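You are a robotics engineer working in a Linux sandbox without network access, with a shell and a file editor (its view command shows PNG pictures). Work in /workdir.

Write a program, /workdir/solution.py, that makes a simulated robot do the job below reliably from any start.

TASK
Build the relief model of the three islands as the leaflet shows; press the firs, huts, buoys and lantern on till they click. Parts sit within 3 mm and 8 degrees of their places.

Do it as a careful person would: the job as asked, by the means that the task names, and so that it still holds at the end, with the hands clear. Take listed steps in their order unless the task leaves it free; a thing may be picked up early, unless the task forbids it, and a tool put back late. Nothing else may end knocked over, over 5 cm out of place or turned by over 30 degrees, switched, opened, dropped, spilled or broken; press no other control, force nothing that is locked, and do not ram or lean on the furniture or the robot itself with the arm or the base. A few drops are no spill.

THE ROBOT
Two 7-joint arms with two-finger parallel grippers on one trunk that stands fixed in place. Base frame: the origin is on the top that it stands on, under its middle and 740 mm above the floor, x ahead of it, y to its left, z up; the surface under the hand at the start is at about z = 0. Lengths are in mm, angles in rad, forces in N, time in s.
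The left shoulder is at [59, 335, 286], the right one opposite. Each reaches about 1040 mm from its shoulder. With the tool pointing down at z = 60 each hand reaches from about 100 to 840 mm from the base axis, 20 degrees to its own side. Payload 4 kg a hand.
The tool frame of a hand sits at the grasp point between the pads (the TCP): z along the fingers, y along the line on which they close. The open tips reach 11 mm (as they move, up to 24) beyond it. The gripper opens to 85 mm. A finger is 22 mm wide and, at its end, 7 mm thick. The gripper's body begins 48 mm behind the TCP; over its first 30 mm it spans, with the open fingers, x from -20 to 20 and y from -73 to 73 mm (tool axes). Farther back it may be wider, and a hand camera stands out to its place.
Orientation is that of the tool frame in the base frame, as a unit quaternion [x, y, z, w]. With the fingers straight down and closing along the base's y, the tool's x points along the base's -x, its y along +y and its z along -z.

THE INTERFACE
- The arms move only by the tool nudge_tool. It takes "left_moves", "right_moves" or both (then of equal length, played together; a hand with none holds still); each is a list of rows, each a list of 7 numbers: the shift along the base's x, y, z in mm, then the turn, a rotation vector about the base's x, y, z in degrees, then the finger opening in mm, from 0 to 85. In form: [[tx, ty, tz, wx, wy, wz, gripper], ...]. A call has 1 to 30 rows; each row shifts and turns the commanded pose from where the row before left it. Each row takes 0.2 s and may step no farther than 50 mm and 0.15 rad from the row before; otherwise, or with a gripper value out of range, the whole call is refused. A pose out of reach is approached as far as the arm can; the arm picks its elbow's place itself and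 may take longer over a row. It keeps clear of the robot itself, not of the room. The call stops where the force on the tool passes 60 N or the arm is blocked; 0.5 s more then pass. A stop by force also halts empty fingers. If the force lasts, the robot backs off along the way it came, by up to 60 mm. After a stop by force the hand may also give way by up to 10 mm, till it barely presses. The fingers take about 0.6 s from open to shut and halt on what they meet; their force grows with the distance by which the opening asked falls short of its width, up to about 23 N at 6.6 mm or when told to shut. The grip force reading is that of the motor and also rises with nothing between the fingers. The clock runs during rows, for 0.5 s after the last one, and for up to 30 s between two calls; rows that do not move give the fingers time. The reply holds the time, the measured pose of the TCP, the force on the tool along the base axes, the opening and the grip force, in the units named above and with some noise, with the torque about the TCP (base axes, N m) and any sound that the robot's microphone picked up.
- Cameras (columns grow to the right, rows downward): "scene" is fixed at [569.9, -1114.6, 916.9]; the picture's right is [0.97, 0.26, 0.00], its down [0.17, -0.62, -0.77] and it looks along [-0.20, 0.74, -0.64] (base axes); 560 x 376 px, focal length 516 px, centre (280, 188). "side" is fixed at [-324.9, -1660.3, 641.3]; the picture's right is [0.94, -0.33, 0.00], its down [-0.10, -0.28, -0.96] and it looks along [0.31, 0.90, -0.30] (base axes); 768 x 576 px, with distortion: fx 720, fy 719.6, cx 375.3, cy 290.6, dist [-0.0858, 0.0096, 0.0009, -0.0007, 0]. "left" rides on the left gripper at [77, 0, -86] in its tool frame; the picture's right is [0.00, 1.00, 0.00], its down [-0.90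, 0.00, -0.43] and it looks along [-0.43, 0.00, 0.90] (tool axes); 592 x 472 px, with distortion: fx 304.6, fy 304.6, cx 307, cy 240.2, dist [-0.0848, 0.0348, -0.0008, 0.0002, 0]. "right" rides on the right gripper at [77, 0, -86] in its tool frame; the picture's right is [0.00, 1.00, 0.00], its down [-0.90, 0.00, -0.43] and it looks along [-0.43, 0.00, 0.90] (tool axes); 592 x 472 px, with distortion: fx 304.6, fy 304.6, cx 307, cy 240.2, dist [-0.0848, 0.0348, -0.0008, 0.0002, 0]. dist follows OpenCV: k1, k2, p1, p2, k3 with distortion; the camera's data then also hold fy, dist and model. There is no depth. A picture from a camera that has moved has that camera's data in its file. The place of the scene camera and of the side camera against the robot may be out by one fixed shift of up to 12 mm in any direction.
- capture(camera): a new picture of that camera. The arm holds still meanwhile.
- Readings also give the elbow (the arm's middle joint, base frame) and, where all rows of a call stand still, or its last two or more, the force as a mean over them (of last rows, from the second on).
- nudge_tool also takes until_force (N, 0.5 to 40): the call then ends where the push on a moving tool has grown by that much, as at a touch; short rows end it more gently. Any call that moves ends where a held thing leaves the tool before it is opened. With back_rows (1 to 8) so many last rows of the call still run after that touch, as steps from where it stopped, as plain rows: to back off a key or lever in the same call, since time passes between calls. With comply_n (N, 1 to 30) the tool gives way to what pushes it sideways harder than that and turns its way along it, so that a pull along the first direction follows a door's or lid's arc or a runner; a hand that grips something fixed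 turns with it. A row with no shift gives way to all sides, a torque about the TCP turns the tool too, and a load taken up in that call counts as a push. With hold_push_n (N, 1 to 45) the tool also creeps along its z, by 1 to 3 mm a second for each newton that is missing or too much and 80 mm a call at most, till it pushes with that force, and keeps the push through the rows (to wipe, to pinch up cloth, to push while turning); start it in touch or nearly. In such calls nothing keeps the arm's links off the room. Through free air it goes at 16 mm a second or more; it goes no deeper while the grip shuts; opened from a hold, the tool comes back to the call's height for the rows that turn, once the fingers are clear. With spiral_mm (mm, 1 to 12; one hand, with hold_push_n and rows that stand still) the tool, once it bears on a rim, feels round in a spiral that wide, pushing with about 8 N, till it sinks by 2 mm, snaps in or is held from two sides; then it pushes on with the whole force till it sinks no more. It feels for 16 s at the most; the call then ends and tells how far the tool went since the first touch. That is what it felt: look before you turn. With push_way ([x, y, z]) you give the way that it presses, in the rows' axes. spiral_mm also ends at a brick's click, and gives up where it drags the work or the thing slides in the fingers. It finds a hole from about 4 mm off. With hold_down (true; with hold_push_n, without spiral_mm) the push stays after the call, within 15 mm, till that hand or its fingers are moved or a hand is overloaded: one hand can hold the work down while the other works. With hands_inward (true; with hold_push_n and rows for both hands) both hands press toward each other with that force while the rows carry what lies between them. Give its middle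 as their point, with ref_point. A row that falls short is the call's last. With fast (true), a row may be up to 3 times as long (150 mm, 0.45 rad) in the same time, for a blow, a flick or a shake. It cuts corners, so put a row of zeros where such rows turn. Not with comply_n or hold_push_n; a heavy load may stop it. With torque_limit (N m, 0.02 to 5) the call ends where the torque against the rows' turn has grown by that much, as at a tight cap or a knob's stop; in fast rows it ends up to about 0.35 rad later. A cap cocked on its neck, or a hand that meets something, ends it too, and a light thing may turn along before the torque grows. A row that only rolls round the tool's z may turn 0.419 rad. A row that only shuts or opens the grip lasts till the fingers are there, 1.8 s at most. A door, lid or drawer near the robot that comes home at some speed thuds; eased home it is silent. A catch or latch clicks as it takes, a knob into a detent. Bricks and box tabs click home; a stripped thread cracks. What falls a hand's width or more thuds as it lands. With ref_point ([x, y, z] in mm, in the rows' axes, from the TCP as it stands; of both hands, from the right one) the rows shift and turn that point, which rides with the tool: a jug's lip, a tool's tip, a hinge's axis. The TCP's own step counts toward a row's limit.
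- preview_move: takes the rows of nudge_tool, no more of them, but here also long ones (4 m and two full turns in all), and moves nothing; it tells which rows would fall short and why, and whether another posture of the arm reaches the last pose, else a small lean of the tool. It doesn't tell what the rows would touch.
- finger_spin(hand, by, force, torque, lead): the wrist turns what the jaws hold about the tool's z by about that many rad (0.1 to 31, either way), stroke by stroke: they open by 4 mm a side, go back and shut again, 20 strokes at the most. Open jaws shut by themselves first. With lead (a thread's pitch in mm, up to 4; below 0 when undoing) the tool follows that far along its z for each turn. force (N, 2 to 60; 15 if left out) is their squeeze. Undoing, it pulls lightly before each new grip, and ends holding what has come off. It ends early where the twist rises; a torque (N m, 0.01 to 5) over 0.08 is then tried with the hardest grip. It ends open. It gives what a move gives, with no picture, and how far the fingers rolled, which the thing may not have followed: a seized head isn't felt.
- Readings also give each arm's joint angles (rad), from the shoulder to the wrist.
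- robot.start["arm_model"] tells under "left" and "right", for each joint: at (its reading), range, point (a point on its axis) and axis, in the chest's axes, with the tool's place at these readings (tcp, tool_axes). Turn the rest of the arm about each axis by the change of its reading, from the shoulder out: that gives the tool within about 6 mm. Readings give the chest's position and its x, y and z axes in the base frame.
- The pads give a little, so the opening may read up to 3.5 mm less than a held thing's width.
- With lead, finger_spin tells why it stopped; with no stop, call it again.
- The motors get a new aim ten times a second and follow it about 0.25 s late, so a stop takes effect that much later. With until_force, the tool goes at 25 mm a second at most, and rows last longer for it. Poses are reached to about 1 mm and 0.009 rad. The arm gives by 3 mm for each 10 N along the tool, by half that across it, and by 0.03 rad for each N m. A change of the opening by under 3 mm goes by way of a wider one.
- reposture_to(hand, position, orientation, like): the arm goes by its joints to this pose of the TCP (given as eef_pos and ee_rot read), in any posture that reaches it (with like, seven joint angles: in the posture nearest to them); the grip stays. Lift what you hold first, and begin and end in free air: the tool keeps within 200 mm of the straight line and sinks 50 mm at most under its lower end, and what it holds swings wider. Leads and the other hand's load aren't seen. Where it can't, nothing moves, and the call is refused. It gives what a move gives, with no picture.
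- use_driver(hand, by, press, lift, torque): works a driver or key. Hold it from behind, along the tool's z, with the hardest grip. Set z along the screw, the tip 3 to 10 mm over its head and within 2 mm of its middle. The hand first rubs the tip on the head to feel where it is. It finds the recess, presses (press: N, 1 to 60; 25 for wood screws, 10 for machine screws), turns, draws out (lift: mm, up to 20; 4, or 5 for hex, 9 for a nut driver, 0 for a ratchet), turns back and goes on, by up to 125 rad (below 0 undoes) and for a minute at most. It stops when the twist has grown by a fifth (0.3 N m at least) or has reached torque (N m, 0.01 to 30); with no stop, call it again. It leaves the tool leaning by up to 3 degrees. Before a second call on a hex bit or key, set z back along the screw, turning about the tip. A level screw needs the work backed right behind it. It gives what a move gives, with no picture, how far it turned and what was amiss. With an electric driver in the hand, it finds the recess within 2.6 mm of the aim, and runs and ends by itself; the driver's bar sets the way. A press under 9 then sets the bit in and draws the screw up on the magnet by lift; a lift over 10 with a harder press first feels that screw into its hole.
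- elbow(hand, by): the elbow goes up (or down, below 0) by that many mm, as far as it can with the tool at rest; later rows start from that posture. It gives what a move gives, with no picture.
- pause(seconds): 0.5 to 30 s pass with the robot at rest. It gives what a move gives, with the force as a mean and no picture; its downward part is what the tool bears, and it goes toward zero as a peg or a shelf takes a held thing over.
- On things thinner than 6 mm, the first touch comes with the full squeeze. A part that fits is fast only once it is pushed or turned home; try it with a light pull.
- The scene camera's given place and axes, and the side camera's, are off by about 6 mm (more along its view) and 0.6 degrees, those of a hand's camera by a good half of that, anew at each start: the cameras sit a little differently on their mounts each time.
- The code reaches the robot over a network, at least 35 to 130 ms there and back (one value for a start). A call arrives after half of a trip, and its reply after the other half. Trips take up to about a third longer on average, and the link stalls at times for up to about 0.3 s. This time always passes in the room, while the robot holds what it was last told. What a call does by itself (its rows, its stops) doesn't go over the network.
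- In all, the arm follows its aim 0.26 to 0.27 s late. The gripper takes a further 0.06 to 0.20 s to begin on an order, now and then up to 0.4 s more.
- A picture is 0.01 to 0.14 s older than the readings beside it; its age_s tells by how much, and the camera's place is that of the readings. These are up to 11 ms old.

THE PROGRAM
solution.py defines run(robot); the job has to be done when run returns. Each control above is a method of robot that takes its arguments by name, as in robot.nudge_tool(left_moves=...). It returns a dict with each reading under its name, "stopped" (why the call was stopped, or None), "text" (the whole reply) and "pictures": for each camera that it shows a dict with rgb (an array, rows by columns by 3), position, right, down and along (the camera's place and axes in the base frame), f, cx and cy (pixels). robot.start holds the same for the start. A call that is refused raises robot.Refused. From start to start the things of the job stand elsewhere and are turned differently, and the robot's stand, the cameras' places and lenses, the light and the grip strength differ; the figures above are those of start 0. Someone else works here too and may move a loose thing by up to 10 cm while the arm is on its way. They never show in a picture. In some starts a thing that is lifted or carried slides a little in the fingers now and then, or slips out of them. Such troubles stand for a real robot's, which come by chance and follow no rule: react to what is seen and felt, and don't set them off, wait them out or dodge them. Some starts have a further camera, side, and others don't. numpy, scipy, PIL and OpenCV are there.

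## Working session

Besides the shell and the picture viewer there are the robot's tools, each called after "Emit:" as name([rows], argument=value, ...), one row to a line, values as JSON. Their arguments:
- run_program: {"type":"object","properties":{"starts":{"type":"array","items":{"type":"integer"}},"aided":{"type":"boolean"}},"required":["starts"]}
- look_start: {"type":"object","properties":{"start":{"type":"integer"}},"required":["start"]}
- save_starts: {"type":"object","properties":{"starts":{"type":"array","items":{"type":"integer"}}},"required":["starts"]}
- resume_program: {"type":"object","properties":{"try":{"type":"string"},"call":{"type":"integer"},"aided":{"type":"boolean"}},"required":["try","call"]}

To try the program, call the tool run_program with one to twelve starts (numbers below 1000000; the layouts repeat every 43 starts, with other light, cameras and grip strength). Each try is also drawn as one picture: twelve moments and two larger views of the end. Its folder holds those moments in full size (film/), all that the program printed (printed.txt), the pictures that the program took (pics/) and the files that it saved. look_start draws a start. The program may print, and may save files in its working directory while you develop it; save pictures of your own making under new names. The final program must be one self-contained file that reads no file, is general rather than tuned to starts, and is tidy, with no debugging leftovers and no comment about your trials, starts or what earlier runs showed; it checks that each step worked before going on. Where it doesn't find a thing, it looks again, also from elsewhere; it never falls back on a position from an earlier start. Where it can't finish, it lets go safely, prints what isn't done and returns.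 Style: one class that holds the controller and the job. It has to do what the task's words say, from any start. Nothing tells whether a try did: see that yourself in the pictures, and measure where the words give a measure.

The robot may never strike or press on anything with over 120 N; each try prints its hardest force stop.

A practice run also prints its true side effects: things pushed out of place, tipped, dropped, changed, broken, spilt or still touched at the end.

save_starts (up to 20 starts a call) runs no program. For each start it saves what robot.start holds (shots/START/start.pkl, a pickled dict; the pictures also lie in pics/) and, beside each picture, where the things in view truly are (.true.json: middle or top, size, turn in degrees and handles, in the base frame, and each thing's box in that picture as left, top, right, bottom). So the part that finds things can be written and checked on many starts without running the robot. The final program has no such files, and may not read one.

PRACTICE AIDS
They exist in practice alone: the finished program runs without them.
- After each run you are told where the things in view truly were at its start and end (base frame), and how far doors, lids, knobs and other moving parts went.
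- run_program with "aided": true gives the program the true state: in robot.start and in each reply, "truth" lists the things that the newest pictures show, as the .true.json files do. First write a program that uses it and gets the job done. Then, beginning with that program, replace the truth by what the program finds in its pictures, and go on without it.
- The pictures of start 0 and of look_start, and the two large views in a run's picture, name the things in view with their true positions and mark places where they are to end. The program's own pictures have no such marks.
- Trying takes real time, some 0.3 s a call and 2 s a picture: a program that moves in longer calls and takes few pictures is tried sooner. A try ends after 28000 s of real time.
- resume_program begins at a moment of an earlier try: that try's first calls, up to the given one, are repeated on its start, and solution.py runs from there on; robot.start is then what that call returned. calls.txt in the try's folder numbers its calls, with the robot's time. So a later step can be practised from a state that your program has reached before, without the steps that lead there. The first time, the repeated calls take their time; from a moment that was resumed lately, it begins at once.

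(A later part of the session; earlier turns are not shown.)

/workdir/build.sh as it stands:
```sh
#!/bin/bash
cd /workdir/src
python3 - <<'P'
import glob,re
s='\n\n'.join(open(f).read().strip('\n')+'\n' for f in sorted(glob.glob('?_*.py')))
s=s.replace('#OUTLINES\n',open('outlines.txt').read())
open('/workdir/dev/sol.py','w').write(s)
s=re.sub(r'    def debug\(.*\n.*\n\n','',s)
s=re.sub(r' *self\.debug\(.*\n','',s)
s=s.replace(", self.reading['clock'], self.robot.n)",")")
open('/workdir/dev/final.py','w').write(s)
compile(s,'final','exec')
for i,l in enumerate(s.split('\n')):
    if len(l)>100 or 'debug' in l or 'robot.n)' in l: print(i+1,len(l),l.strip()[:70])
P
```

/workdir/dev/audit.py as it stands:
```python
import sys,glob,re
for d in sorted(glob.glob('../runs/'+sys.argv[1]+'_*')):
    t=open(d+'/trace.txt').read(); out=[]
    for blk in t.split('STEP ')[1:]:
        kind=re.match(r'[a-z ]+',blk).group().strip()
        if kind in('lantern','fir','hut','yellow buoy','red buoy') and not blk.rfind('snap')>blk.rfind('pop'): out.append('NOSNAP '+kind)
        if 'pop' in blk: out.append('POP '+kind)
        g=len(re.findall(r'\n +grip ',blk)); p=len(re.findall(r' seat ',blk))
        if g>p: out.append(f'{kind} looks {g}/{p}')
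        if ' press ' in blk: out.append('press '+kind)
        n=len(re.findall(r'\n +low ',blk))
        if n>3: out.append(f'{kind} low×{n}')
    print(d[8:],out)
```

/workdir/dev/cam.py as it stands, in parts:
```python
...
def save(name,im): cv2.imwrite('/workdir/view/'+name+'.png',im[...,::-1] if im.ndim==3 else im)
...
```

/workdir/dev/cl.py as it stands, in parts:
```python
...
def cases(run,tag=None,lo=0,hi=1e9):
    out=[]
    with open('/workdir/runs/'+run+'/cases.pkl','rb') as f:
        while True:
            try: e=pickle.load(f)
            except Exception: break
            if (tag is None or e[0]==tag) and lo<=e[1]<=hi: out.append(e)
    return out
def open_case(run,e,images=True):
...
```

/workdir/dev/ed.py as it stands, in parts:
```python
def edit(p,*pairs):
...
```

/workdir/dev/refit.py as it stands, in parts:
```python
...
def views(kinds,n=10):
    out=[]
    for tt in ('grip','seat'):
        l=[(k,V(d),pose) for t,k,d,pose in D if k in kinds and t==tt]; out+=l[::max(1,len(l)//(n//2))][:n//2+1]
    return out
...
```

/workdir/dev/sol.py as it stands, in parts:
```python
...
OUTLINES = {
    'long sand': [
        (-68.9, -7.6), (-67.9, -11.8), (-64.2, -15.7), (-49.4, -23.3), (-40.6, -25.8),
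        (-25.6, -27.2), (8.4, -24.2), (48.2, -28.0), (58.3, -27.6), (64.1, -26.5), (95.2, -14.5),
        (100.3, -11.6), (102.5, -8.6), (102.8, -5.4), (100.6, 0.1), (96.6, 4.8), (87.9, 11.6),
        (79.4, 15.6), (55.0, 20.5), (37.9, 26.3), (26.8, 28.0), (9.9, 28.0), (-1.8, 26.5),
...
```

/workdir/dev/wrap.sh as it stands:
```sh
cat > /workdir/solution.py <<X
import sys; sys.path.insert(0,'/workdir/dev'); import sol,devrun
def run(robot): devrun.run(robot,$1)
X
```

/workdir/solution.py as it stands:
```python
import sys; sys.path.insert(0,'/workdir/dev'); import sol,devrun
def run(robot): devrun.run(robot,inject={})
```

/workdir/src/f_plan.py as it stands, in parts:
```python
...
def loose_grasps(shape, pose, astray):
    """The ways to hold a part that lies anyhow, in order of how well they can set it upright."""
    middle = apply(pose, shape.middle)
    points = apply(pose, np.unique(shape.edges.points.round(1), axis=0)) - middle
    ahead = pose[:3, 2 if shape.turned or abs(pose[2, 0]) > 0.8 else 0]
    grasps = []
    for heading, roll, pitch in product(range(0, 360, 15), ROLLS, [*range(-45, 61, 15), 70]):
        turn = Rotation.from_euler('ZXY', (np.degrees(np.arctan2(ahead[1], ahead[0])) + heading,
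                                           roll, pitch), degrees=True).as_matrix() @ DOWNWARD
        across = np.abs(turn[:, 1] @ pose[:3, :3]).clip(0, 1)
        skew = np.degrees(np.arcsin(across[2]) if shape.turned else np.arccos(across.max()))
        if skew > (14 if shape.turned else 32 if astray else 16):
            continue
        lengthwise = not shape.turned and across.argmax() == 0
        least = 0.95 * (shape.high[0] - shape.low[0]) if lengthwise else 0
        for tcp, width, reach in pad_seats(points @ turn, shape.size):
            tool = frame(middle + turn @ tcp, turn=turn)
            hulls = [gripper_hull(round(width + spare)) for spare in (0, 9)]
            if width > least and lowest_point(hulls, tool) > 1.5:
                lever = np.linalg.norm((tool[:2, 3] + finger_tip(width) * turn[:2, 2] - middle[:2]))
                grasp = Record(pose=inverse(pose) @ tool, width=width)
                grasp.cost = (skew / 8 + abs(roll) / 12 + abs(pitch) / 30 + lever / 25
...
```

View /workdir/view/a.png

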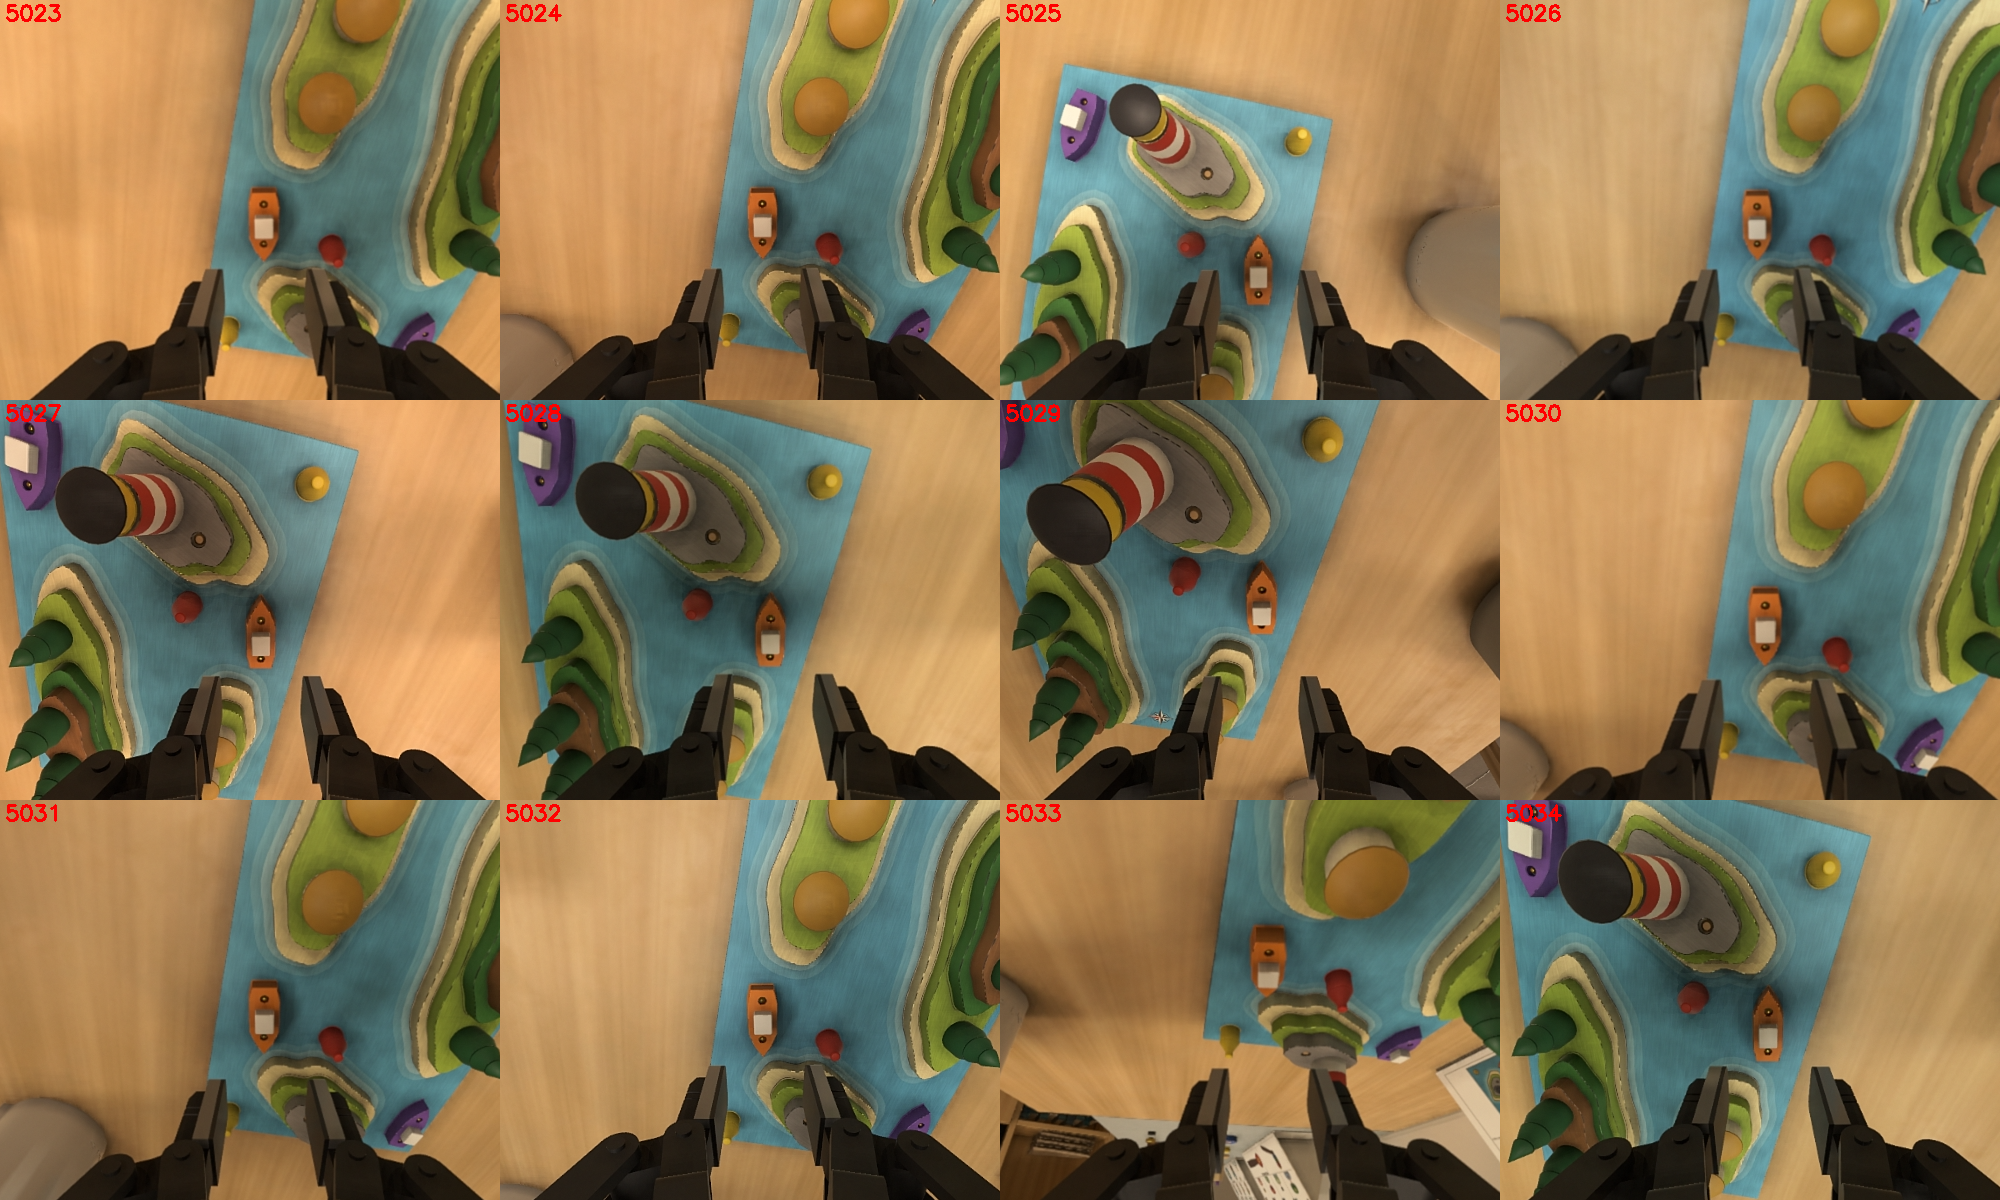

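```bash
cd /workdir/dev; python3 - <<'E'
from ed import edit
edit('f_plan.py',("lengthwise = not shape.turned and across.argmax() == 0","lengthwise = shape.kind in OUTLINES and across.argmax() == 0"),
('''    """The ways to hold a part that lies anyhow, in order of how well they can set it upright."""
''','''    """The ways to hold a part that lies anyhow, in order of how well they can set it upright.

    A layer is taken lengthwise only from end to end, as the pads would else squeeze it away.
    """
'''))
E
cd ..; ./build.sh; cd dev; python3 - <<'E'
from cl import *
run='036_start5026'; ims=[]
for n in (305,323,386):
    e=cases(run,'seen',0,n)[-1]; b,d=open_case(run,e); ims.append(cv2.resize(np.clip(d.views[0].image,0,255).astype(np.uint8),None,fx=.7,fy=.7))
save('a',np.hstack(ims))
E
cd ..; sed -n 1,87p src/a_head.py | head -30
```

```text
"""Builds the relief model of the three islands, step by step as the leaflet shows.

Lengths are in mm and poses are 4 x 4 matrices. The functions at the top describe the kit, match
it to pictures and model the arms; the class ReliefBuilder controls the robot and does the job.
"""
from functools import lru_cache
from itertools import islice, product
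from types import SimpleNamespace as Record

import cv2
import numpy as np
from scipy import ndimage
from scipy.spatial import ConvexHull, cKDTree
from scipy.spatial.transform import Rotation

UP = np.array([0.0, 0.0, 1.0])


# ---------------------------------------------------------------- poses

def frame(at=(0, 0, 0), yaw=0.0, turn=None):
    """The pose at a point, turned by yaw degrees about z or by the matrix turn."""
    pose = np.eye(4)
    pose[:3, :3] = spin((0, 0, np.radians(yaw))) if turn is None else turn
    pose[:3, 3] = at
    return pose


def spin(vector):
    return Rotation.from_rotvec(vector).as_matrix()
```

View /workdir/view/a.png

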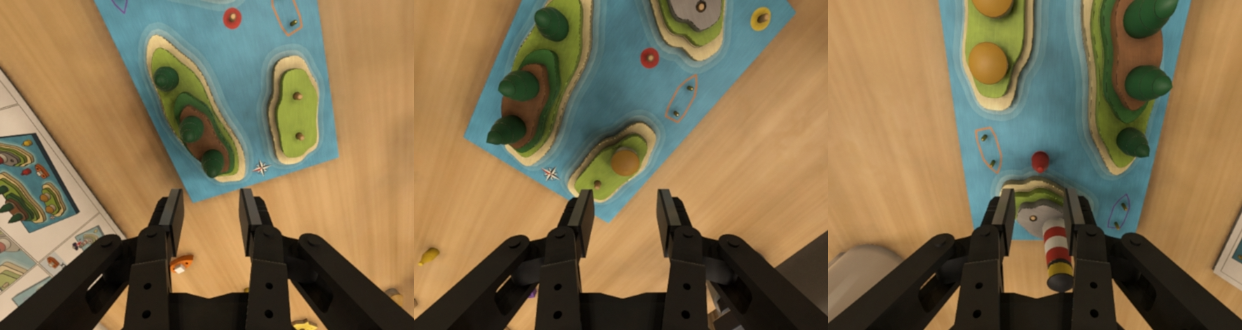

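```bash
cd /workdir; bash dev/wrap.sh "inject={'all':.15,'seed':11}"
```

```text
(no output)
```

Emit:
run_program(starts=[5035,5036,5037,5038,5039,5040,5041,5042,5043,5044,5045,5046])

```text
start 5035: the program ran to its end; ended at 1182 s after 572 calls; force stops 0; side effects: none; picture: runs/037_start5035/film.png
truly, at the start (base frame, mm): blue sea board middle [332.0, -120.0, 52.0], turned -90.0 degrees; long sand layer middle [240.0, -376.0, 6.0], turned -90.0 degrees; long meadow layer middle [488.0, -113.0, 6.0], turned -88.0 degrees; long forest layer middle [177.0, 69.0, 6.0], turned 111.0 degrees; long hilltop layer middle [156.0, -116.0, 6.0], turned -73.0 degrees; round sand layer middle [509.0, 234.0, 6.0], turned 21.0 degrees; round meadow layer middle [381.0, -377.0, 6.0], turned 159.0 degrees; round rock layer middle [500.0, -260.0, 6.0], turned -95.0 degrees; oval sand layer middle [481.0, 37.0, 6.0], turned -96.0 degrees; oval meadow layer middle [518.0, -420.0, 6.0], turned 158.0 degrees; lighthouse tower middle [259.0, -521.0, 22.0], turned -125.0 degrees; orange model boat middle [347.0, 89.0, 10.0], turned 3.0 degrees; purple model boat middle [193.0, 155.0, 10.0], turned -7.0 degrees; model fir middle [160.0, -224.0, 19.0], turned 4.0 degrees; model fir middle [188.0, -22.0, 19.0], turned 59.0 degrees; model fir middle [182.0, -430.0, 19.0], turned -119.0 degrees
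truly, at the end (base frame, mm): blue sea board middle [332.0, -119.0, 52.0], turned -90.0 degrees; long sand layer middle [379.0, -81.0, 24.0], turned -80.0 degrees; long meadow layer middle [379.0, -83.0, 35.0], turned -80.0 degrees; long forest layer middle [376.0, -66.0, 46.0], turned -80.0 degrees; long hilltop layer middle [376.0, -65.0, 57.0], turned -80.0 degrees; round sand layer middle [319.0, -207.0, 24.0], turned -28.0 degrees; round meadow layer middle [321.0, -208.0, 35.0], turned -27.0 degrees; round rock layer middle [321.0, -208.0, 46.0], turned -28.0 degrees; oval sand layer middle [282.0, -51.0, 24.0], turned -98.0 degrees; oval meadow layer middle [282.0, -52.0, 35.0], turned -98.0 degrees; lighthouse tower middle [329.0, -213.0, 73.0], turned -111.0 degrees; orange model boat middle [266.0, -148.0, 28.0], turned -78.0 degrees; purple model boat middle [402.0, -217.0, 28.0], turned 82.0 degrees; model fir middle [387.0, -128.0, 59.0], turned 58.0 degrees; model fir middle [379.0, -83.0, 82.0], turned 99.0 degrees; model fir middle [373.0, -47.0, 82.0], turned 121.0 degrees
4 setbacks; The model is built. real 1034 cpu 64

start 5036: the program ran to its end; ended at 1248 s after 577 calls; force stops 0; side effects: none; picture: runs/037_start5036/film.png
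truly, at the start (base frame, mm): blue sea board middle [322.0, -219.0, 52.0], turned -93.0 degrees; long sand layer middle [163.0, -597.0, 6.0], turned -99.0 degrees; long meadow layer middle [475.0, -227.0, 6.0], turned -82.0 degrees; long forest layer middle [97.0, -107.0, 6.0], turned 81.0 degrees; long hilltop layer middle [213.0, 208.0, 6.0], turned 173.0 degrees; round sand layer middle [195.0, 93.0, 6.0], turned -78.0 degrees; round meadow layer middle [512.0, -511.0, 6.0], turned -160.0 degrees; round rock layer middle [251.0, -592.0, 6.0], turned -116.0 degrees; oval sand layer middle [349.0, 10.0, 6.0], turned -123.0 degrees; oval meadow layer middle [466.0, -409.0, 6.0], turned -90.0 degrees; lighthouse tower middle [343.0, -443.0, 22.0], turned -129.0 degrees; orange model boat middle [170.0, -206.0, 10.0], turned 132.0 degrees; purple model boat middle [389.0, 108.0, 10.0], turned 173.0 degrees; model fir middle [174.0, -398.0, 19.0], turned 125.0 degrees; model fir middle [589.0, 76.0, 19.0], turned -50.0 degrees; model fir middle [287.0, -408.0, 19.0], turned 142.0 degrees
truly, at the end (base frame, mm): blue sea board middle [321.0, -219.0, 52.0], turned -93.0 degrees; long sand layer middle [370.0, -184.0, 24.0], turned -83.0 degrees; long meadow layer middle [370.0, -185.0, 35.0], turned -83.0 degrees; long forest layer middle [368.0, -168.0, 46.0], turned -83.0 degrees; long hilltop layer middle [368.0, -167.0, 57.0], turned -83.0 degrees; round sand layer middle [305.0, -306.0, 24.0], turned -31.0 degrees; round meadow layer middle [305.0, -307.0, 35.0], turned -32.0 degrees; round rock layer middle [306.0, -308.0, 46.0], turned -31.0 degrees; oval sand layer middle [275.0, -149.0, 24.0], turned -101.0 degrees; oval meadow layer middle [275.0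, -149.0, 35.0], turned -101.0 degrees; lighthouse tower middle [315.0, -312.0, 73.0], turned -70.0 degrees; orange model boat middle [255.0, -245.0, 28.0], turned -81.0 degrees; purple model boat middle [387.0, -320.0, 28.0], turned 79.0 degrees; model fir middle [370.0, -185.0, 82.0], turned -130.0 degrees; model fir middle [366.0, -149.0, 82.0], turned 176.0 degrees; model fir middle [376.0, -230.0, 59.0], turned -139.0 degrees
6 setbacks; The model is built. real 990 cpu 70

start 5037: the program ran to its end; ended at 879 s after 425 calls; force stops 0; side effects: none; picture: runs/037_start5037/film.png
truly, at the start (base frame, mm): blue sea board middle [330.0, -105.0, 52.0], turned -88.0 degrees; long sand layer middle [532.0, -426.0, 6.0], turned -3.0 degrees; long meadow layer middle [486.0, -130.0, 6.0], turned -97.0 degrees; long forest layer middle [300.0, 263.0, 6.0], turned -16.0 degrees; long hilltop layer middle [313.0, 173.0, 6.0], turned -3.0 degrees; round sand layer middle [169.0, 112.0, 6.0], turned -14.0 degrees; round meadow layer middle [328.0, -333.0, 6.0], turned -123.0 degrees; round rock layer middle [417.0, -330.0, 6.0], turned 83.0 degrees; oval sand layer middle [484.0, 63.0, 6.0], turned -81.0 degrees; oval meadow layer middle [494.0, -280.0, 6.0], turned -91.0 degrees; lighthouse tower middle [146.0, -350.0, 22.0], turned 90.0 degrees; orange model boat middle [402.0, 180.0, 10.0], turned -128.0 degrees; purple model boat middle [379.0, 94.0, 10.0], turned 138.0 degrees; model fir middle [563.0, -300.0, 19.0], turned 6.0 degrees; model fir middle [513.0, 213.0, 19.0], turned 176.0 degrees; model fir middle [390.0, -478.0, 19.0], turned -73.0 degrees
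truly, at the end (base frame, mm): blue sea board middle [330.0, -104.0, 52.0], turned -88.0 degrees; long sand layer middle [376.0, -65.0, 24.0], turned -78.0 degrees; long meadow layer middle [376.0, -67.0, 35.0], turned -78.0 degrees; long forest layer middle [373.0, -50.0, 46.0], turned -78.0 degrees; long hilltop layer middle [373.0, -49.0, 57.0], turned -79.0 degrees; round sand layer middle [320.0, -192.0, 24.0], turned -27.0 degrees; round meadow layer middle [321.0, -193.0, 35.0], turned -26.0 degrees; round rock layer middle [322.0, -193.0, 46.0], turned -26.0 degrees; oval sand layer middle [278.0, -38.0, 24.0], turned -96.0 degrees; oval meadow layer middle [279.0, -39.0, 35.0], turned -96.0 degrees; lighthouse tower middle [331.0, -197.0, 73.0], turned -154.0 degrees; orange model boat middle [265.0, -136.0, 28.0], turned -76.0 degrees; purple model boat middle [403.0, -200.0, 28.0], turned 84.0 degrees; model fir middle [385.0, -111.0, 59.0], turned 25.0 degrees; model fir middle [376.0, -66.0, 82.0], turned -160.0 degrees; model fir middle [369.0, -31.0, 82.0], turned 110.0 degrees
1 setbacks; The model is built. real 732 cpu 32

start 5038: the program ran to its end; ended at 1409 s after 608 calls; force stops 0; side effects: none; picture: runs/037_start5038/film.png
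truly, at the start (base frame, mm): blue sea board middle [314.0, -530.0, 52.0], turned -93.0 degrees; long sand layer middle [246.0, -786.0, 6.0], turned -84.0 degrees; long meadow layer middle [520.0, -870.0, 6.0], turned -3.0 degrees; long forest layer middle [154.0, -547.0, 6.0], turned 110.0 degrees; long hilltop layer middle [574.0, -228.0, 6.0], turned -107.0 degrees; round sand layer middle [232.0, -137.0, 6.0], turned -143.0 degrees; round meadow layer middle [105.0, -728.0, 6.0], turned 110.0 degrees; round rock layer middle [407.0, -756.0, 6.0], turned -22.0 degrees; oval sand layer middle [462.0, -376.0, 6.0], turned -84.0 degrees; oval meadow layer middle [476.0, -658.0, 6.0], turned -71.0 degrees; lighthouse tower middle [312.0, -820.0, 22.0], turned -7.0 degrees; orange model boat middle [282.0, -329.0, 10.0], turned 144.0 degrees; purple model boat middle [36.0, -131.0, 10.0], turned 104.0 degrees; model fir middle [327.0, -708.0, 19.0], turned -102.0 degrees; model fir middle [250.0, -233.0, 19.0], turned -104.0 degrees; model fir middle [77.0, -829.0, 19.0], turned 77.0 degrees
truly, at the end (base frame, mm): blue sea board middle [313.0, -530.0, 52.0], turned -93.0 degrees; long sand layer middle [362.0, -494.0, 24.0], turned -83.0 degrees; long meadow layer middle [362.0, -495.0, 35.0], turned -83.0 degrees; long forest layer middle [360.0, -478.0, 46.0], turned -83.0 degrees; long hilltop layer middle [360.0, -477.0, 57.0], turned -83.0 degrees; round sand layer middle [297.0, -617.0, 24.0], turned -31.0 degrees; round meadow layer middle [298.0, -617.0, 35.0], turned -31.0 degrees; round rock layer middle [299.0, -618.0, 46.0], turned -30.0 degrees; oval sand layer middle [267.0, -460.0, 24.0], turned -101.0 degrees; oval meadow layer middle [267.0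, -460.0, 35.0], turned -101.0 degrees; lighthouse tower middle [307.0, -622.0, 73.0], turned -130.0 degrees; orange model boat middle [247.0, -556.0, 28.0], turned -81.0 degrees; purple model boat middle [379.0, -631.0, 28.0], turned 79.0 degrees; model fir middle [368.0, -541.0, 59.0], turned -46.0 degrees; model fir middle [362.0, -495.0, 82.0], turned 35.0 degrees; model fir middle [358.0, -459.0, 82.0], turned 136.0 degrees
6 setbacks; The model is built. real 1007 cpu 103

start 5039: the program ran to its end; ended at 1266 s after 531 calls; force stops 0; side effects: none; picture: runs/037_start5039/film.png
truly, at the start (base frame, mm): blue sea board middle [336.0, -222.0, 52.0], turned -89.0 degrees; long sand layer middle [270.0, -477.0, 6.0], turned -89.0 degrees; long meadow layer middle [483.0, -229.0, 6.0], turned -91.0 degrees; long forest layer middle [322.0, -21.0, 6.0], turned -169.0 degrees; long hilltop layer middle [328.0, 86.0, 6.0], turned 3.0 degrees; round sand layer middle [219.0, 61.0, 6.0], turned -13.0 degrees; round meadow layer middle [143.0, -579.0, 6.0], turned 165.0 degrees; round rock layer middle [384.0, -638.0, 6.0], turned 87.0 degrees; oval sand layer middle [484.0, -60.0, 6.0], turned -91.0 degrees; oval meadow layer middle [380.0, -456.0, 6.0], turned -73.0 degrees; lighthouse tower middle [27.0, -435.0, 22.0], turned 99.0 degrees; orange model boat middle [324.0, 196.0, 10.0], turned -33.0 degrees; purple model boat middle [148.0, 188.0, 10.0], turned -109.0 degrees; model fir middle [181.0, -402.0, 19.0], turned 152.0 degrees; model fir middle [441.0, 36.0, 19.0], turned 124.0 degrees; model fir middle [321.0, -599.0, 19.0], turned -136.0 degrees
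truly, at the end (base frame, mm): blue sea board middle [336.0, -222.0, 52.0], turned -89.0 degrees; long sand layer middle [382.0, -184.0, 24.0], turned -78.0 degrees; long meadow layer middle [383.0, -184.0, 35.0], turned -78.0 degrees; long forest layer middle [379.0, -168.0, 46.0], turned -79.0 degrees; long hilltop layer middle [379.0, -167.0, 57.0], turned -79.0 degrees; round sand layer middle [327.0, -311.0, 24.0], turned -27.0 degrees; round meadow layer middle [327.0, -311.0, 35.0], turned -26.0 degrees; round rock layer middle [328.0, -311.0, 46.0], turned -26.0 degrees; oval sand layer middle [284.0, -156.0, 24.0], turned -96.0 degrees; oval meadow layer middle [285.0, -156.0, 35.0], turned -97.0 degrees; lighthouse tower middle [336.0, -315.0, 73.0], turned 101.0 degrees; orange model boat middle [271.0, -253.0, 28.0], turned -77.0 degrees; purple model boat middle [409.0, -318.0, 28.0], turned 83.0 degrees; model fir middle [391.0, -229.0, 59.0], turned -72.0 degrees; model fir middle [382.0, -184.0, 82.0], turned -72.0 degrees; model fir middle [375.0, -149.0, 82.0], turned -56.0 degrees
11 setbacks; The model is built. real 1450 cpu 543

start 5040: the program ran to its end; ended at 1044 s after 488 calls; force stops 0; side effects: none; picture: runs/037_start5040/film.png
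truly, at the start (base frame, mm): blue sea board middle [332.0, -20.0, 52.0], turned -90.0 degrees; long sand layer middle [197.0, -261.0, 6.0], turned 179.0 degrees; long meadow layer middle [477.0, -16.0, 6.0], turned -90.0 degrees; long forest layer middle [390.0, 186.0, 6.0], turned 175.0 degrees; long hilltop layer middle [221.0, 294.0, 6.0], turned 60.0 degrees; round sand layer middle [127.0, -81.0, 6.0], turned -65.0 degrees; round meadow layer middle [359.0, -245.0, 6.0], turned -178.0 degrees; round rock layer middle [420.0, -427.0, 6.0], turned -133.0 degrees; oval sand layer middle [481.0, 137.0, 6.0], turned -89.0 degrees; oval meadow layer middle [487.0, -212.0, 6.0], turned -85.0 degrees; lighthouse tower middle [406.0, -323.0, 22.0], turned -27.0 degrees; orange model boat middle [254.0, 193.0, 10.0], turned 108.0 degrees; purple model boat middle [525.0, 325.0, 10.0], turned -14.0 degrees; model fir middle [419.0, -192.0, 19.0], turned 72.0 degrees; model fir middle [342.0, 262.0, 19.0], turned 126.0 degrees; model fir middle [428.0, -261.0, 19.0], turned -174.0 degrees
truly, at the end (base frame, mm): blue sea board middle [332.0, -20.0, 52.0], turned -90.0 degrees; long sand layer middle [379.0, 18.0, 24.0], turned -80.0 degrees; long meadow layer middle [379.0, 17.0, 35.0], turned -80.0 degrees; long forest layer middle [376.0, 34.0, 46.0], turned -80.0 degrees; long hilltop layer middle [376.0, 35.0, 57.0], turned -80.0 degrees; round sand layer middle [320.0, -108.0, 24.0], turned -28.0 degrees; round meadow layer middle [321.0, -109.0, 35.0], turned -28.0 degrees; round rock layer middle [321.0, -109.0, 46.0], turned -28.0 degrees; oval sand layer middle [282.0, 48.0, 24.0], turned -98.0 degrees; oval meadow layer middle [282.0, 47.0, 35.0],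 turned -98.0 degrees; lighthouse tower middle [329.0, -113.0, 73.0], turned 158.0 degrees; orange model boat middle [266.0, -50.0, 28.0], turned -79.0 degrees; purple model boat middle [402.0, -118.0, 28.0], turned 82.0 degrees; model fir middle [387.0, -28.0, 59.0], turned 100.0 degrees; model fir middle [373.0, 52.0, 82.0], turned -131.0 degrees; model fir middle [379.0, 17.0, 82.0], turned -96.0 degrees
3 setbacks; The model is built. real 793 cpu 47

start 5041: the program ran to its end; ended at 1167 s after 526 calls; force stops 0; side effects: none; picture: runs/037_start5041/film.png
truly, at the start (base frame, mm): blue sea board middle [332.0, -320.0, 52.0], turned -90.0 degrees; long sand layer middle [205.0, -707.0, 6.0], turned -25.0 degrees; long meadow layer middle [480.0, -318.0, 6.0], turned -90.0 degrees; long forest layer middle [329.0, -119.0, 6.0], turned 150.0 degrees; long hilltop layer middle [295.0, -23.0, 6.0], turned 178.0 degrees; round sand layer middle [83.0, -190.0, 6.0], turned 14.0 degrees; round meadow layer middle [527.0, -592.0, 6.0], turned -23.0 degrees; round rock layer middle [314.0, -563.0, 6.0], turned 149.0 degrees; oval sand layer middle [473.0, -165.0, 6.0], turned -89.0 degrees; oval meadow layer middle [483.0, -473.0, 6.0], turned -96.0 degrees; lighthouse tower middle [142.0, -602.0, 22.0], turned -17.0 degrees; orange model boat middle [121.0, -6.0, 10.0], turned -10.0 degrees; purple model boat middle [585.0, -13.0, 10.0], turned 171.0 degrees; model fir middle [120.0, -451.0, 19.0], turned -108.0 degrees; model fir middle [80.0, 62.0, 19.0], turned -36.0 degrees; model fir middle [441.0, -614.0, 19.0], turned 147.0 degrees
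truly, at the end (base frame, mm): blue sea board middle [332.0, -320.0, 52.0], turned -90.0 degrees; long sand layer middle [378.0, -282.0, 24.0], turned -80.0 degrees; long meadow layer middle [379.0, -283.0, 35.0], turned -80.0 degrees; long forest layer middle [376.0, -267.0, 46.0], turned -80.0 degrees; long hilltop layer middle [376.0, -265.0, 57.0], turned -80.0 degrees; round sand layer middle [321.0, -408.0, 24.0], turned -27.0 degrees; round meadow layer middle [321.0, -409.0, 35.0], turned -27.0 degrees; round rock layer middle [322.0, -409.0, 46.0], turned -27.0 degrees; oval sand layer middle [282.0, -253.0, 24.0], turned -98.0 degrees; oval meadow layer middle [282.0, -254.0, 35.0], turned -98.0 degrees; lighthouse tower middle [330.0, -413.0, 73.0], turned 72.0 degrees; orange model boat middle [266.0, -350.0, 28.0], turned -78.0 degrees; purple model boat middle [403.0, -418.0, 28.0], turned 83.0 degrees; model fir middle [387.0, -328.0, 59.0], turned 13.0 degrees; model fir middle [372.0, -248.0, 82.0], turned 158.0 degrees; model fir middle [379.0, -283.0, 82.0], turned 18.0 degrees
4 setbacks; The model is built. real 913 cpu 71

start 5042: the program ran to its end; ended at 1274 s after 594 calls; force stops 0; side effects: none; picture: runs/037_start5042/film.png
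truly, at the start (base frame, mm): blue sea board middle [246.0, 63.0, 52.0], turned -132.0 degrees; long sand layer middle [206.0, -227.0, 6.0], turned 111.0 degrees; long meadow layer middle [459.0, 37.0, 6.0], turned -89.0 degrees; long forest layer middle [348.0, 272.0, 6.0], turned 179.0 degrees; long hilltop layer middle [405.0, 480.0, 6.0], turned -145.0 degrees; round sand layer middle [250.0, 486.0, 6.0], turned 113.0 degrees; round meadow layer middle [394.0, -155.0, 6.0], turned 0.0 degrees; round rock layer middle [442.0, -382.0, 6.0], turned -96.0 degrees; oval sand layer middle [483.0, 245.0, 6.0], turned -75.0 degrees; oval meadow layer middle [530.0, -257.0, 6.0], turned 159.0 degrees; lighthouse tower middle [487.0, -94.0, 22.0], turned -57.0 degrees; orange model boat middle [287.0, 372.0, 10.0], turned -118.0 degrees; purple model boat middle [170.0, 297.0, 10.0], turned 156.0 degrees; model fir middle [396.0, -218.0, 19.0], turned 97.0 degrees; model fir middle [517.0, 427.0, 19.0], turned -104.0 degrees; model fir middle [317.0, -173.0, 19.0], turned 54.0 degrees
truly, at the end (base frame, mm): blue sea board middle [246.0, 62.0, 52.0], turned -131.0 degrees; long sand layer middle [306.0, 60.0, 24.0], turned -121.0 degrees; long meadow layer middle [306.0, 59.0, 35.0], turned -122.0 degrees; long forest layer middle [315.0, 74.0, 46.0], turned -121.0 degrees; long hilltop layer middle [316.0, 74.0, 57.0], turned -121.0 degrees; round sand layer middle [178.0, 5.0, 24.0], turned -69.0 degrees; round meadow layer middle [179.0, 3.0, 35.0], turned -69.0 degrees; round rock layer middle [180.0, 3.0, 46.0], turned -69.0 degrees; oval sand layer middle [254.0, 146.0, 24.0], turned -140.0 degrees; oval meadow layer middle [253.0, 145.0, 35.0], turned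 -140.0 degrees; lighthouse tower middle [183.0, -6.0, 73.0], turned -45.0 degrees; orange model boat middle [178.0, 84.0, 28.0], turned -119.0 degrees; purple model boat middle [233.0, -58.0, 28.0], turned 40.0 degrees; model fir middle [306.0, 59.0, 82.0], turned 134.0 degrees; model fir middle [325.0, 90.0, 82.0], turned -62.0 degrees; model fir middle [282.0, 20.0, 59.0], turned 136.0 degrees
6 setbacks; The model is built. real 1017 cpu 75

start 5043: the program ran to its end; ended at 1064 s after 511 calls; force stops 0; side effects: none; picture: runs/037_start5043/film.png
truly, at the start (base frame, mm): blue sea board middle [333.0, -726.0, 52.0], turned -92.0 degrees; long sand layer middle [349.0, -980.0, 6.0], turned 179.0 degrees; long meadow layer middle [490.0, -715.0, 6.0], turned -86.0 degrees; long forest layer middle [153.0, -446.0, 6.0], turned -20.0 degrees; long hilltop layer middle [379.0, -292.0, 6.0], turned -41.0 degrees; round sand layer middle [83.0, -653.0, 6.0], turned 57.0 degrees; round meadow layer middle [208.0, -1117.0, 6.0], turned 130.0 degrees; round rock layer middle [542.0, -1013.0, 6.0], turned -43.0 degrees; oval sand layer middle [487.0, -555.0, 6.0], turned -89.0 degrees; oval meadow layer middle [378.0, -1160.0, 6.0], turned -76.0 degrees; lighthouse tower middle [44.0, -963.0, 22.0], turned 168.0 degrees; orange model boat middle [185.0, -326.0, 10.0], turned -121.0 degrees; purple model boat middle [352.0, -386.0, 10.0], turned -134.0 degrees; model fir middle [151.0, -829.0, 19.0], turned -59.0 degrees; model fir middle [374.0, -467.0, 19.0], turned 164.0 degrees; model fir middle [473.0, -1006.0, 19.0], turned 171.0 degrees
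truly, at the end (base frame, mm): blue sea board middle [333.0, -725.0, 52.0], turned -92.0 degrees; long sand layer middle [381.0, -689.0, 24.0], turned -82.0 degrees; long meadow layer middle [381.0, -690.0, 35.0], turned -82.0 degrees; long forest layer middle [379.0, -673.0, 46.0], turned -82.0 degrees; long hilltop layer middle [379.0, -671.0, 57.0], turned -82.0 degrees; round sand layer middle [319.0, -813.0, 24.0], turned -30.0 degrees; round meadow layer middle [319.0, -813.0, 35.0], turned -30.0 degrees; round rock layer middle [320.0, -813.0, 46.0], turned -29.0 degrees; oval sand layer middle [284.0, -656.0, 24.0], turned -100.0 degrees; oval meadow layer middle [285.0, -657.0, 35.0], turned -100.0 degrees; lighthouse tower middle [328.0, -818.0, 73.0], turned 22.0 degrees; orange model boat middle [267.0, -753.0, 28.0], turned -80.0 degrees; purple model boat middle [400.0, -825.0, 28.0], turned 81.0 degrees; model fir middle [388.0, -735.0, 59.0], turned -4.0 degrees; model fir middle [381.0, -689.0, 82.0], turned 148.0 degrees; model fir middle [376.0, -654.0, 82.0], turned -11.0 degrees
3 setbacks; The model is built. real 840 cpu 51

start 5044: the program ran to its end; ended at 1395 s after 583 calls; force stops 0; side effects: none; picture: runs/037_start5044/film.png
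truly, at the start (base frame, mm): blue sea board middle [305.0, -110.0, 52.0], turned -87.0 degrees; long sand layer middle [185.0, -476.0, 6.0], turned -142.0 degrees; long meadow layer middle [457.0, -121.0, 6.0], turned -81.0 degrees; long forest layer middle [540.0, 196.0, 6.0], turned -114.0 degrees; long hilltop layer middle [254.0, 106.0, 6.0], turned 149.0 degrees; round sand layer middle [115.0, 141.0, 6.0], turned -17.0 degrees; round meadow layer middle [307.0, -322.0, 6.0], turned 172.0 degrees; round rock layer middle [506.0, -386.0, 6.0], turned -75.0 degrees; oval sand layer middle [461.0, 39.0, 6.0], turned -82.0 degrees; oval meadow layer middle [476.0, -276.0, 6.0], turned -109.0 degrees; lighthouse tower middle [337.0, -465.0, 22.0], turned -64.0 degrees; orange model boat middle [379.0, 327.0, 10.0], turned 39.0 degrees; purple model boat middle [162.0, -16.0, 10.0], turned 80.0 degrees; model fir middle [442.0, -487.0, 19.0], turned -73.0 degrees; model fir middle [265.0, 206.0, 19.0], turned 5.0 degrees; model fir middle [438.0, -378.0, 19.0], turned -93.0 degrees
truly, at the end (base frame, mm): blue sea board middle [305.0, -110.0, 52.0], turned -87.0 degrees; long sand layer middle [350.0, -70.0, 24.0], turned -77.0 degrees; long meadow layer middle [350.0, -71.0, 35.0], turned -77.0 degrees; long forest layer middle [347.0, -54.0, 46.0], turned -77.0 degrees; long hilltop layer middle [346.0, -52.0, 57.0], turned -77.0 degrees; round sand layer middle [298.0, -198.0, 24.0], turned -25.0 degrees; round meadow layer middle [299.0, -198.0, 35.0], turned -25.0 degrees; round rock layer middle [300.0, -199.0, 46.0], turned -25.0 degrees; oval sand layer middle [252.0, -44.0, 24.0], turned -95.0 degrees; oval meadow layer middle [252.0, -45.0,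 35.0], turned -95.0 degrees; lighthouse tower middle [307.0, -203.0, 73.0], turned 118.0 degrees; orange model boat middle [241.0, -142.0, 28.0], turned -75.0 degrees; purple model boat middle [381.0, -204.0, 28.0], turned 85.0 degrees; model fir middle [342.0, -35.0, 82.0], turned 104.0 degrees; model fir middle [350.0, -70.0, 82.0], turned 26.0 degrees; model fir middle [361.0, -115.0, 59.0], turned -16.0 degrees
6 setbacks; The model is built. real 983 cpu 108

start 5045: the program ran to its end; ended at 1141 s after 544 calls; force stops 0; side effects: none; picture: runs/037_start5045/film.png
truly, at the start (base frame, mm): blue sea board middle [326.0, -106.0, 52.0], turned -91.0 degrees; long sand layer middle [175.0, -321.0, 6.0], turned 89.0 degrees; long meadow layer middle [477.0, -183.0, 6.0], turned 89.0 degrees; long forest layer middle [417.0, 152.0, 6.0], turned -96.0 degrees; long hilltop layer middle [115.0, 116.0, 6.0], turned -148.0 degrees; round sand layer middle [242.0, 114.0, 6.0], turned -92.0 degrees; round meadow layer middle [289.0, -317.0, 6.0], turned -90.0 degrees; round rock layer middle [384.0, -363.0, 6.0], turned 167.0 degrees; oval sand layer middle [477.0, 26.0, 6.0], turned -90.0 degrees; oval meadow layer middle [525.0, -467.0, 6.0], turned 168.0 degrees; lighthouse tower middle [304.0, -419.0, 22.0], turned 34.0 degrees; orange model boat middle [343.0, 80.0, 10.0], turned 14.0 degrees; purple model boat middle [323.0, 199.0, 10.0], turned -145.0 degrees; model fir middle [132.0, -154.0, 19.0], turned -122.0 degrees; model fir middle [366.0, 138.0, 19.0], turned -168.0 degrees; model fir middle [504.0, -396.0, 19.0], turned -26.0 degrees
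truly, at the end (base frame, mm): blue sea board middle [327.0, -105.0, 52.0], turned -91.0 degrees; long sand layer middle [374.0, -68.0, 24.0], turned -80.0 degrees; long meadow layer middle [374.0, -69.0, 35.0], turned -81.0 degrees; long forest layer middle [371.0, -52.0, 46.0], turned -81.0 degrees; long hilltop layer middle [371.0, -50.0, 57.0], turned -81.0 degrees; round sand layer middle [313.0, -193.0, 24.0], turned -28.0 degrees; round meadow layer middle [314.0, -193.0, 35.0], turned -28.0 degrees; round rock layer middle [315.0, -194.0, 46.0], turned -28.0 degrees; oval sand layer middle [277.0, -37.0, 24.0], turned -99.0 degrees; oval meadow layer middle [278.0, -37.0, 35.0], turned -99.0 degrees; lighthouse tower middle [323.0, -198.0, 73.0], turned -95.0 degrees; orange model boat middle [261.0, -134.0, 28.0], turned -79.0 degrees; purple model boat middle [396.0, -204.0, 28.0], turned 82.0 degrees; model fir middle [382.0, -114.0, 59.0], turned -37.0 degrees; model fir middle [374.0, -69.0, 82.0], turned -178.0 degrees; model fir middle [368.0, -33.0, 82.0], turned 161.0 degrees
5 setbacks; The model is built. real 848 cpu 50

start 5046: the program ran to its end; ended at 1422 s after 643 calls; force stops 0; side effects: none; picture: runs/037_start5046/film.png
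truly, at the start (base frame, mm): blue sea board middle [248.0, -449.0, 52.0], turned -90.0 degrees; long sand layer middle [221.0, -804.0, 6.0], turned -89.0 degrees; long meadow layer middle [407.0, -456.0, 6.0], turned -87.0 degrees; long forest layer middle [325.0, -186.0, 6.0], turned -177.0 degrees; long hilltop layer middle [204.0, -203.0, 6.0], turned 108.0 degrees; round sand layer middle [77.0, -551.0, 6.0], turned 108.0 degrees; round meadow layer middle [355.0, -655.0, 6.0], turned -101.0 degrees; round rock layer middle [203.0, -660.0, 6.0], turned -35.0 degrees; oval sand layer middle [401.0, -303.0, 6.0], turned -78.0 degrees; oval meadow layer middle [430.0, -618.0, 6.0], turned -89.0 degrees; lighthouse tower middle [281.0, -676.0, 22.0], turned -59.0 degrees; orange model boat middle [119.0, -232.0, 10.0], turned 29.0 degrees; purple model boat middle [454.0, -180.0, 10.0], turned -127.0 degrees; model fir middle [548.0, -711.0, 19.0], turned -34.0 degrees; model fir middle [88.0, -430.0, 19.0], turned 83.0 degrees; model fir middle [418.0, -806.0, 19.0], turned 137.0 degrees
truly, at the end (base frame, mm): blue sea board middle [248.0, -449.0, 52.0], turned -90.0 degrees; long sand layer middle [294.0, -411.0, 24.0], turned -80.0 degrees; long meadow layer middle [295.0, -412.0, 35.0], turned -79.0 degrees; long forest layer middle [292.0, -394.0, 46.0], turned -80.0 degrees; long hilltop layer middle [292.0, -394.0, 57.0], turned -80.0 degrees; round sand layer middle [236.0, -537.0, 24.0], turned -27.0 degrees; round meadow layer middle [237.0, -537.0, 35.0], turned -27.0 degrees; round rock layer middle [238.0, -538.0, 46.0], turned -28.0 degrees; oval sand layer middle [198.0, -382.0, 24.0], turned -98.0 degrees; oval meadow layer middle [198.0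, -382.0, 35.0], turned -98.0 degrees; lighthouse tower middle [246.0, -542.0, 73.0], turned 101.0 degrees; orange model boat middle [182.0, -479.0, 28.0], turned -78.0 degrees; purple model boat middle [319.0, -546.0, 28.0], turned 82.0 degrees; model fir middle [295.0, -412.0, 82.0], turned -42.0 degrees; model fir middle [303.0, -457.0, 59.0], turned -132.0 degrees; model fir middle [288.0, -376.0, 82.0], turned 155.0 degrees
10 setbacks; The model is built. real 1135 cpu 92
```

```bash
cd /workdir; cp dev/final.py solution.py; for d in runs/037_*; do echo "== $d" $(grep -c INJECT $d/trace.txt); grep -h "Setback" $d/trace.txt | grep -v "left the fingers"; done; cd dev; python3 audit.py 037
```

```text
== runs/037_start5035 2
Setback: the fingers did not close on the oval sand. 154.0 64
Setback: it found no way there; nothing moved. 866.5 408
== runs/037_start5036 2
Setback: the fingers did not close on the round sand. 164.3 71
Setback: the fingers did not close on the fir. 621.8 299
Setback: the fir sits badly in the fingers. 763.1 358
Setback: the fir is not where it was seen. 782.4 366
== runs/037_start5037 1
== runs/037_start5038 4
Setback: the fingers did not close on the oval sand. 113.3 50
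== runs/037_start5039 3
Setback: the right arm has no clear way. 666.5 280
Setback: the right arm has no clear way. 670.3 281
Setback: the right arm has no clear way. 707.6 284
Setback: the right arm has no clear way. 711.5 285
Setback: the right arm has no clear way. 715.6 286
== runs/037_start5040 2
Setback: the fingers did not close on the oval sand. 167.8 64
== runs/037_start5041 3
Setback: the fingers did not close on the long forest. 451.3 204
== runs/037_start5042 4
Setback: the fingers met something beside the long meadow. 271.2 117
== runs/037_start5043 3
== runs/037_start5044 3
Setback: the fingers did not close on the long forest. 576.9 224
Setback: the fingers did not close on the long forest. 620.4 242
Setback: the fingers did not close on the long forest. 685.8 266
== runs/037_start5045 5
== runs/037_start5046 4
Setback: the fingers did not close on the long meadow. 260.6 118
Setback: the long forest cannot be put on with this grip. 498.5 247
Setback: the left camera could not be calibrated. 518.8 254
Setback: it found no way there; nothing moved. 906.0 407
037_start5035 ['tower low×12']
037_start5036 ['round meadow low×4']
037_start5037 ['tower looks 3/1']
037_start5038 []
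037_start5039 []
037_start5040 []
037_start5041 []
037_start5042 ['round meadow low×12']
037_start5043 ['press round meadow', 'long forest looks 3/1', 'long forest low×5']
037_start5044 []
037_start5045 ['press hut']
037_start5046 ['long forest looks 3/2', 'long forest low×13']
```

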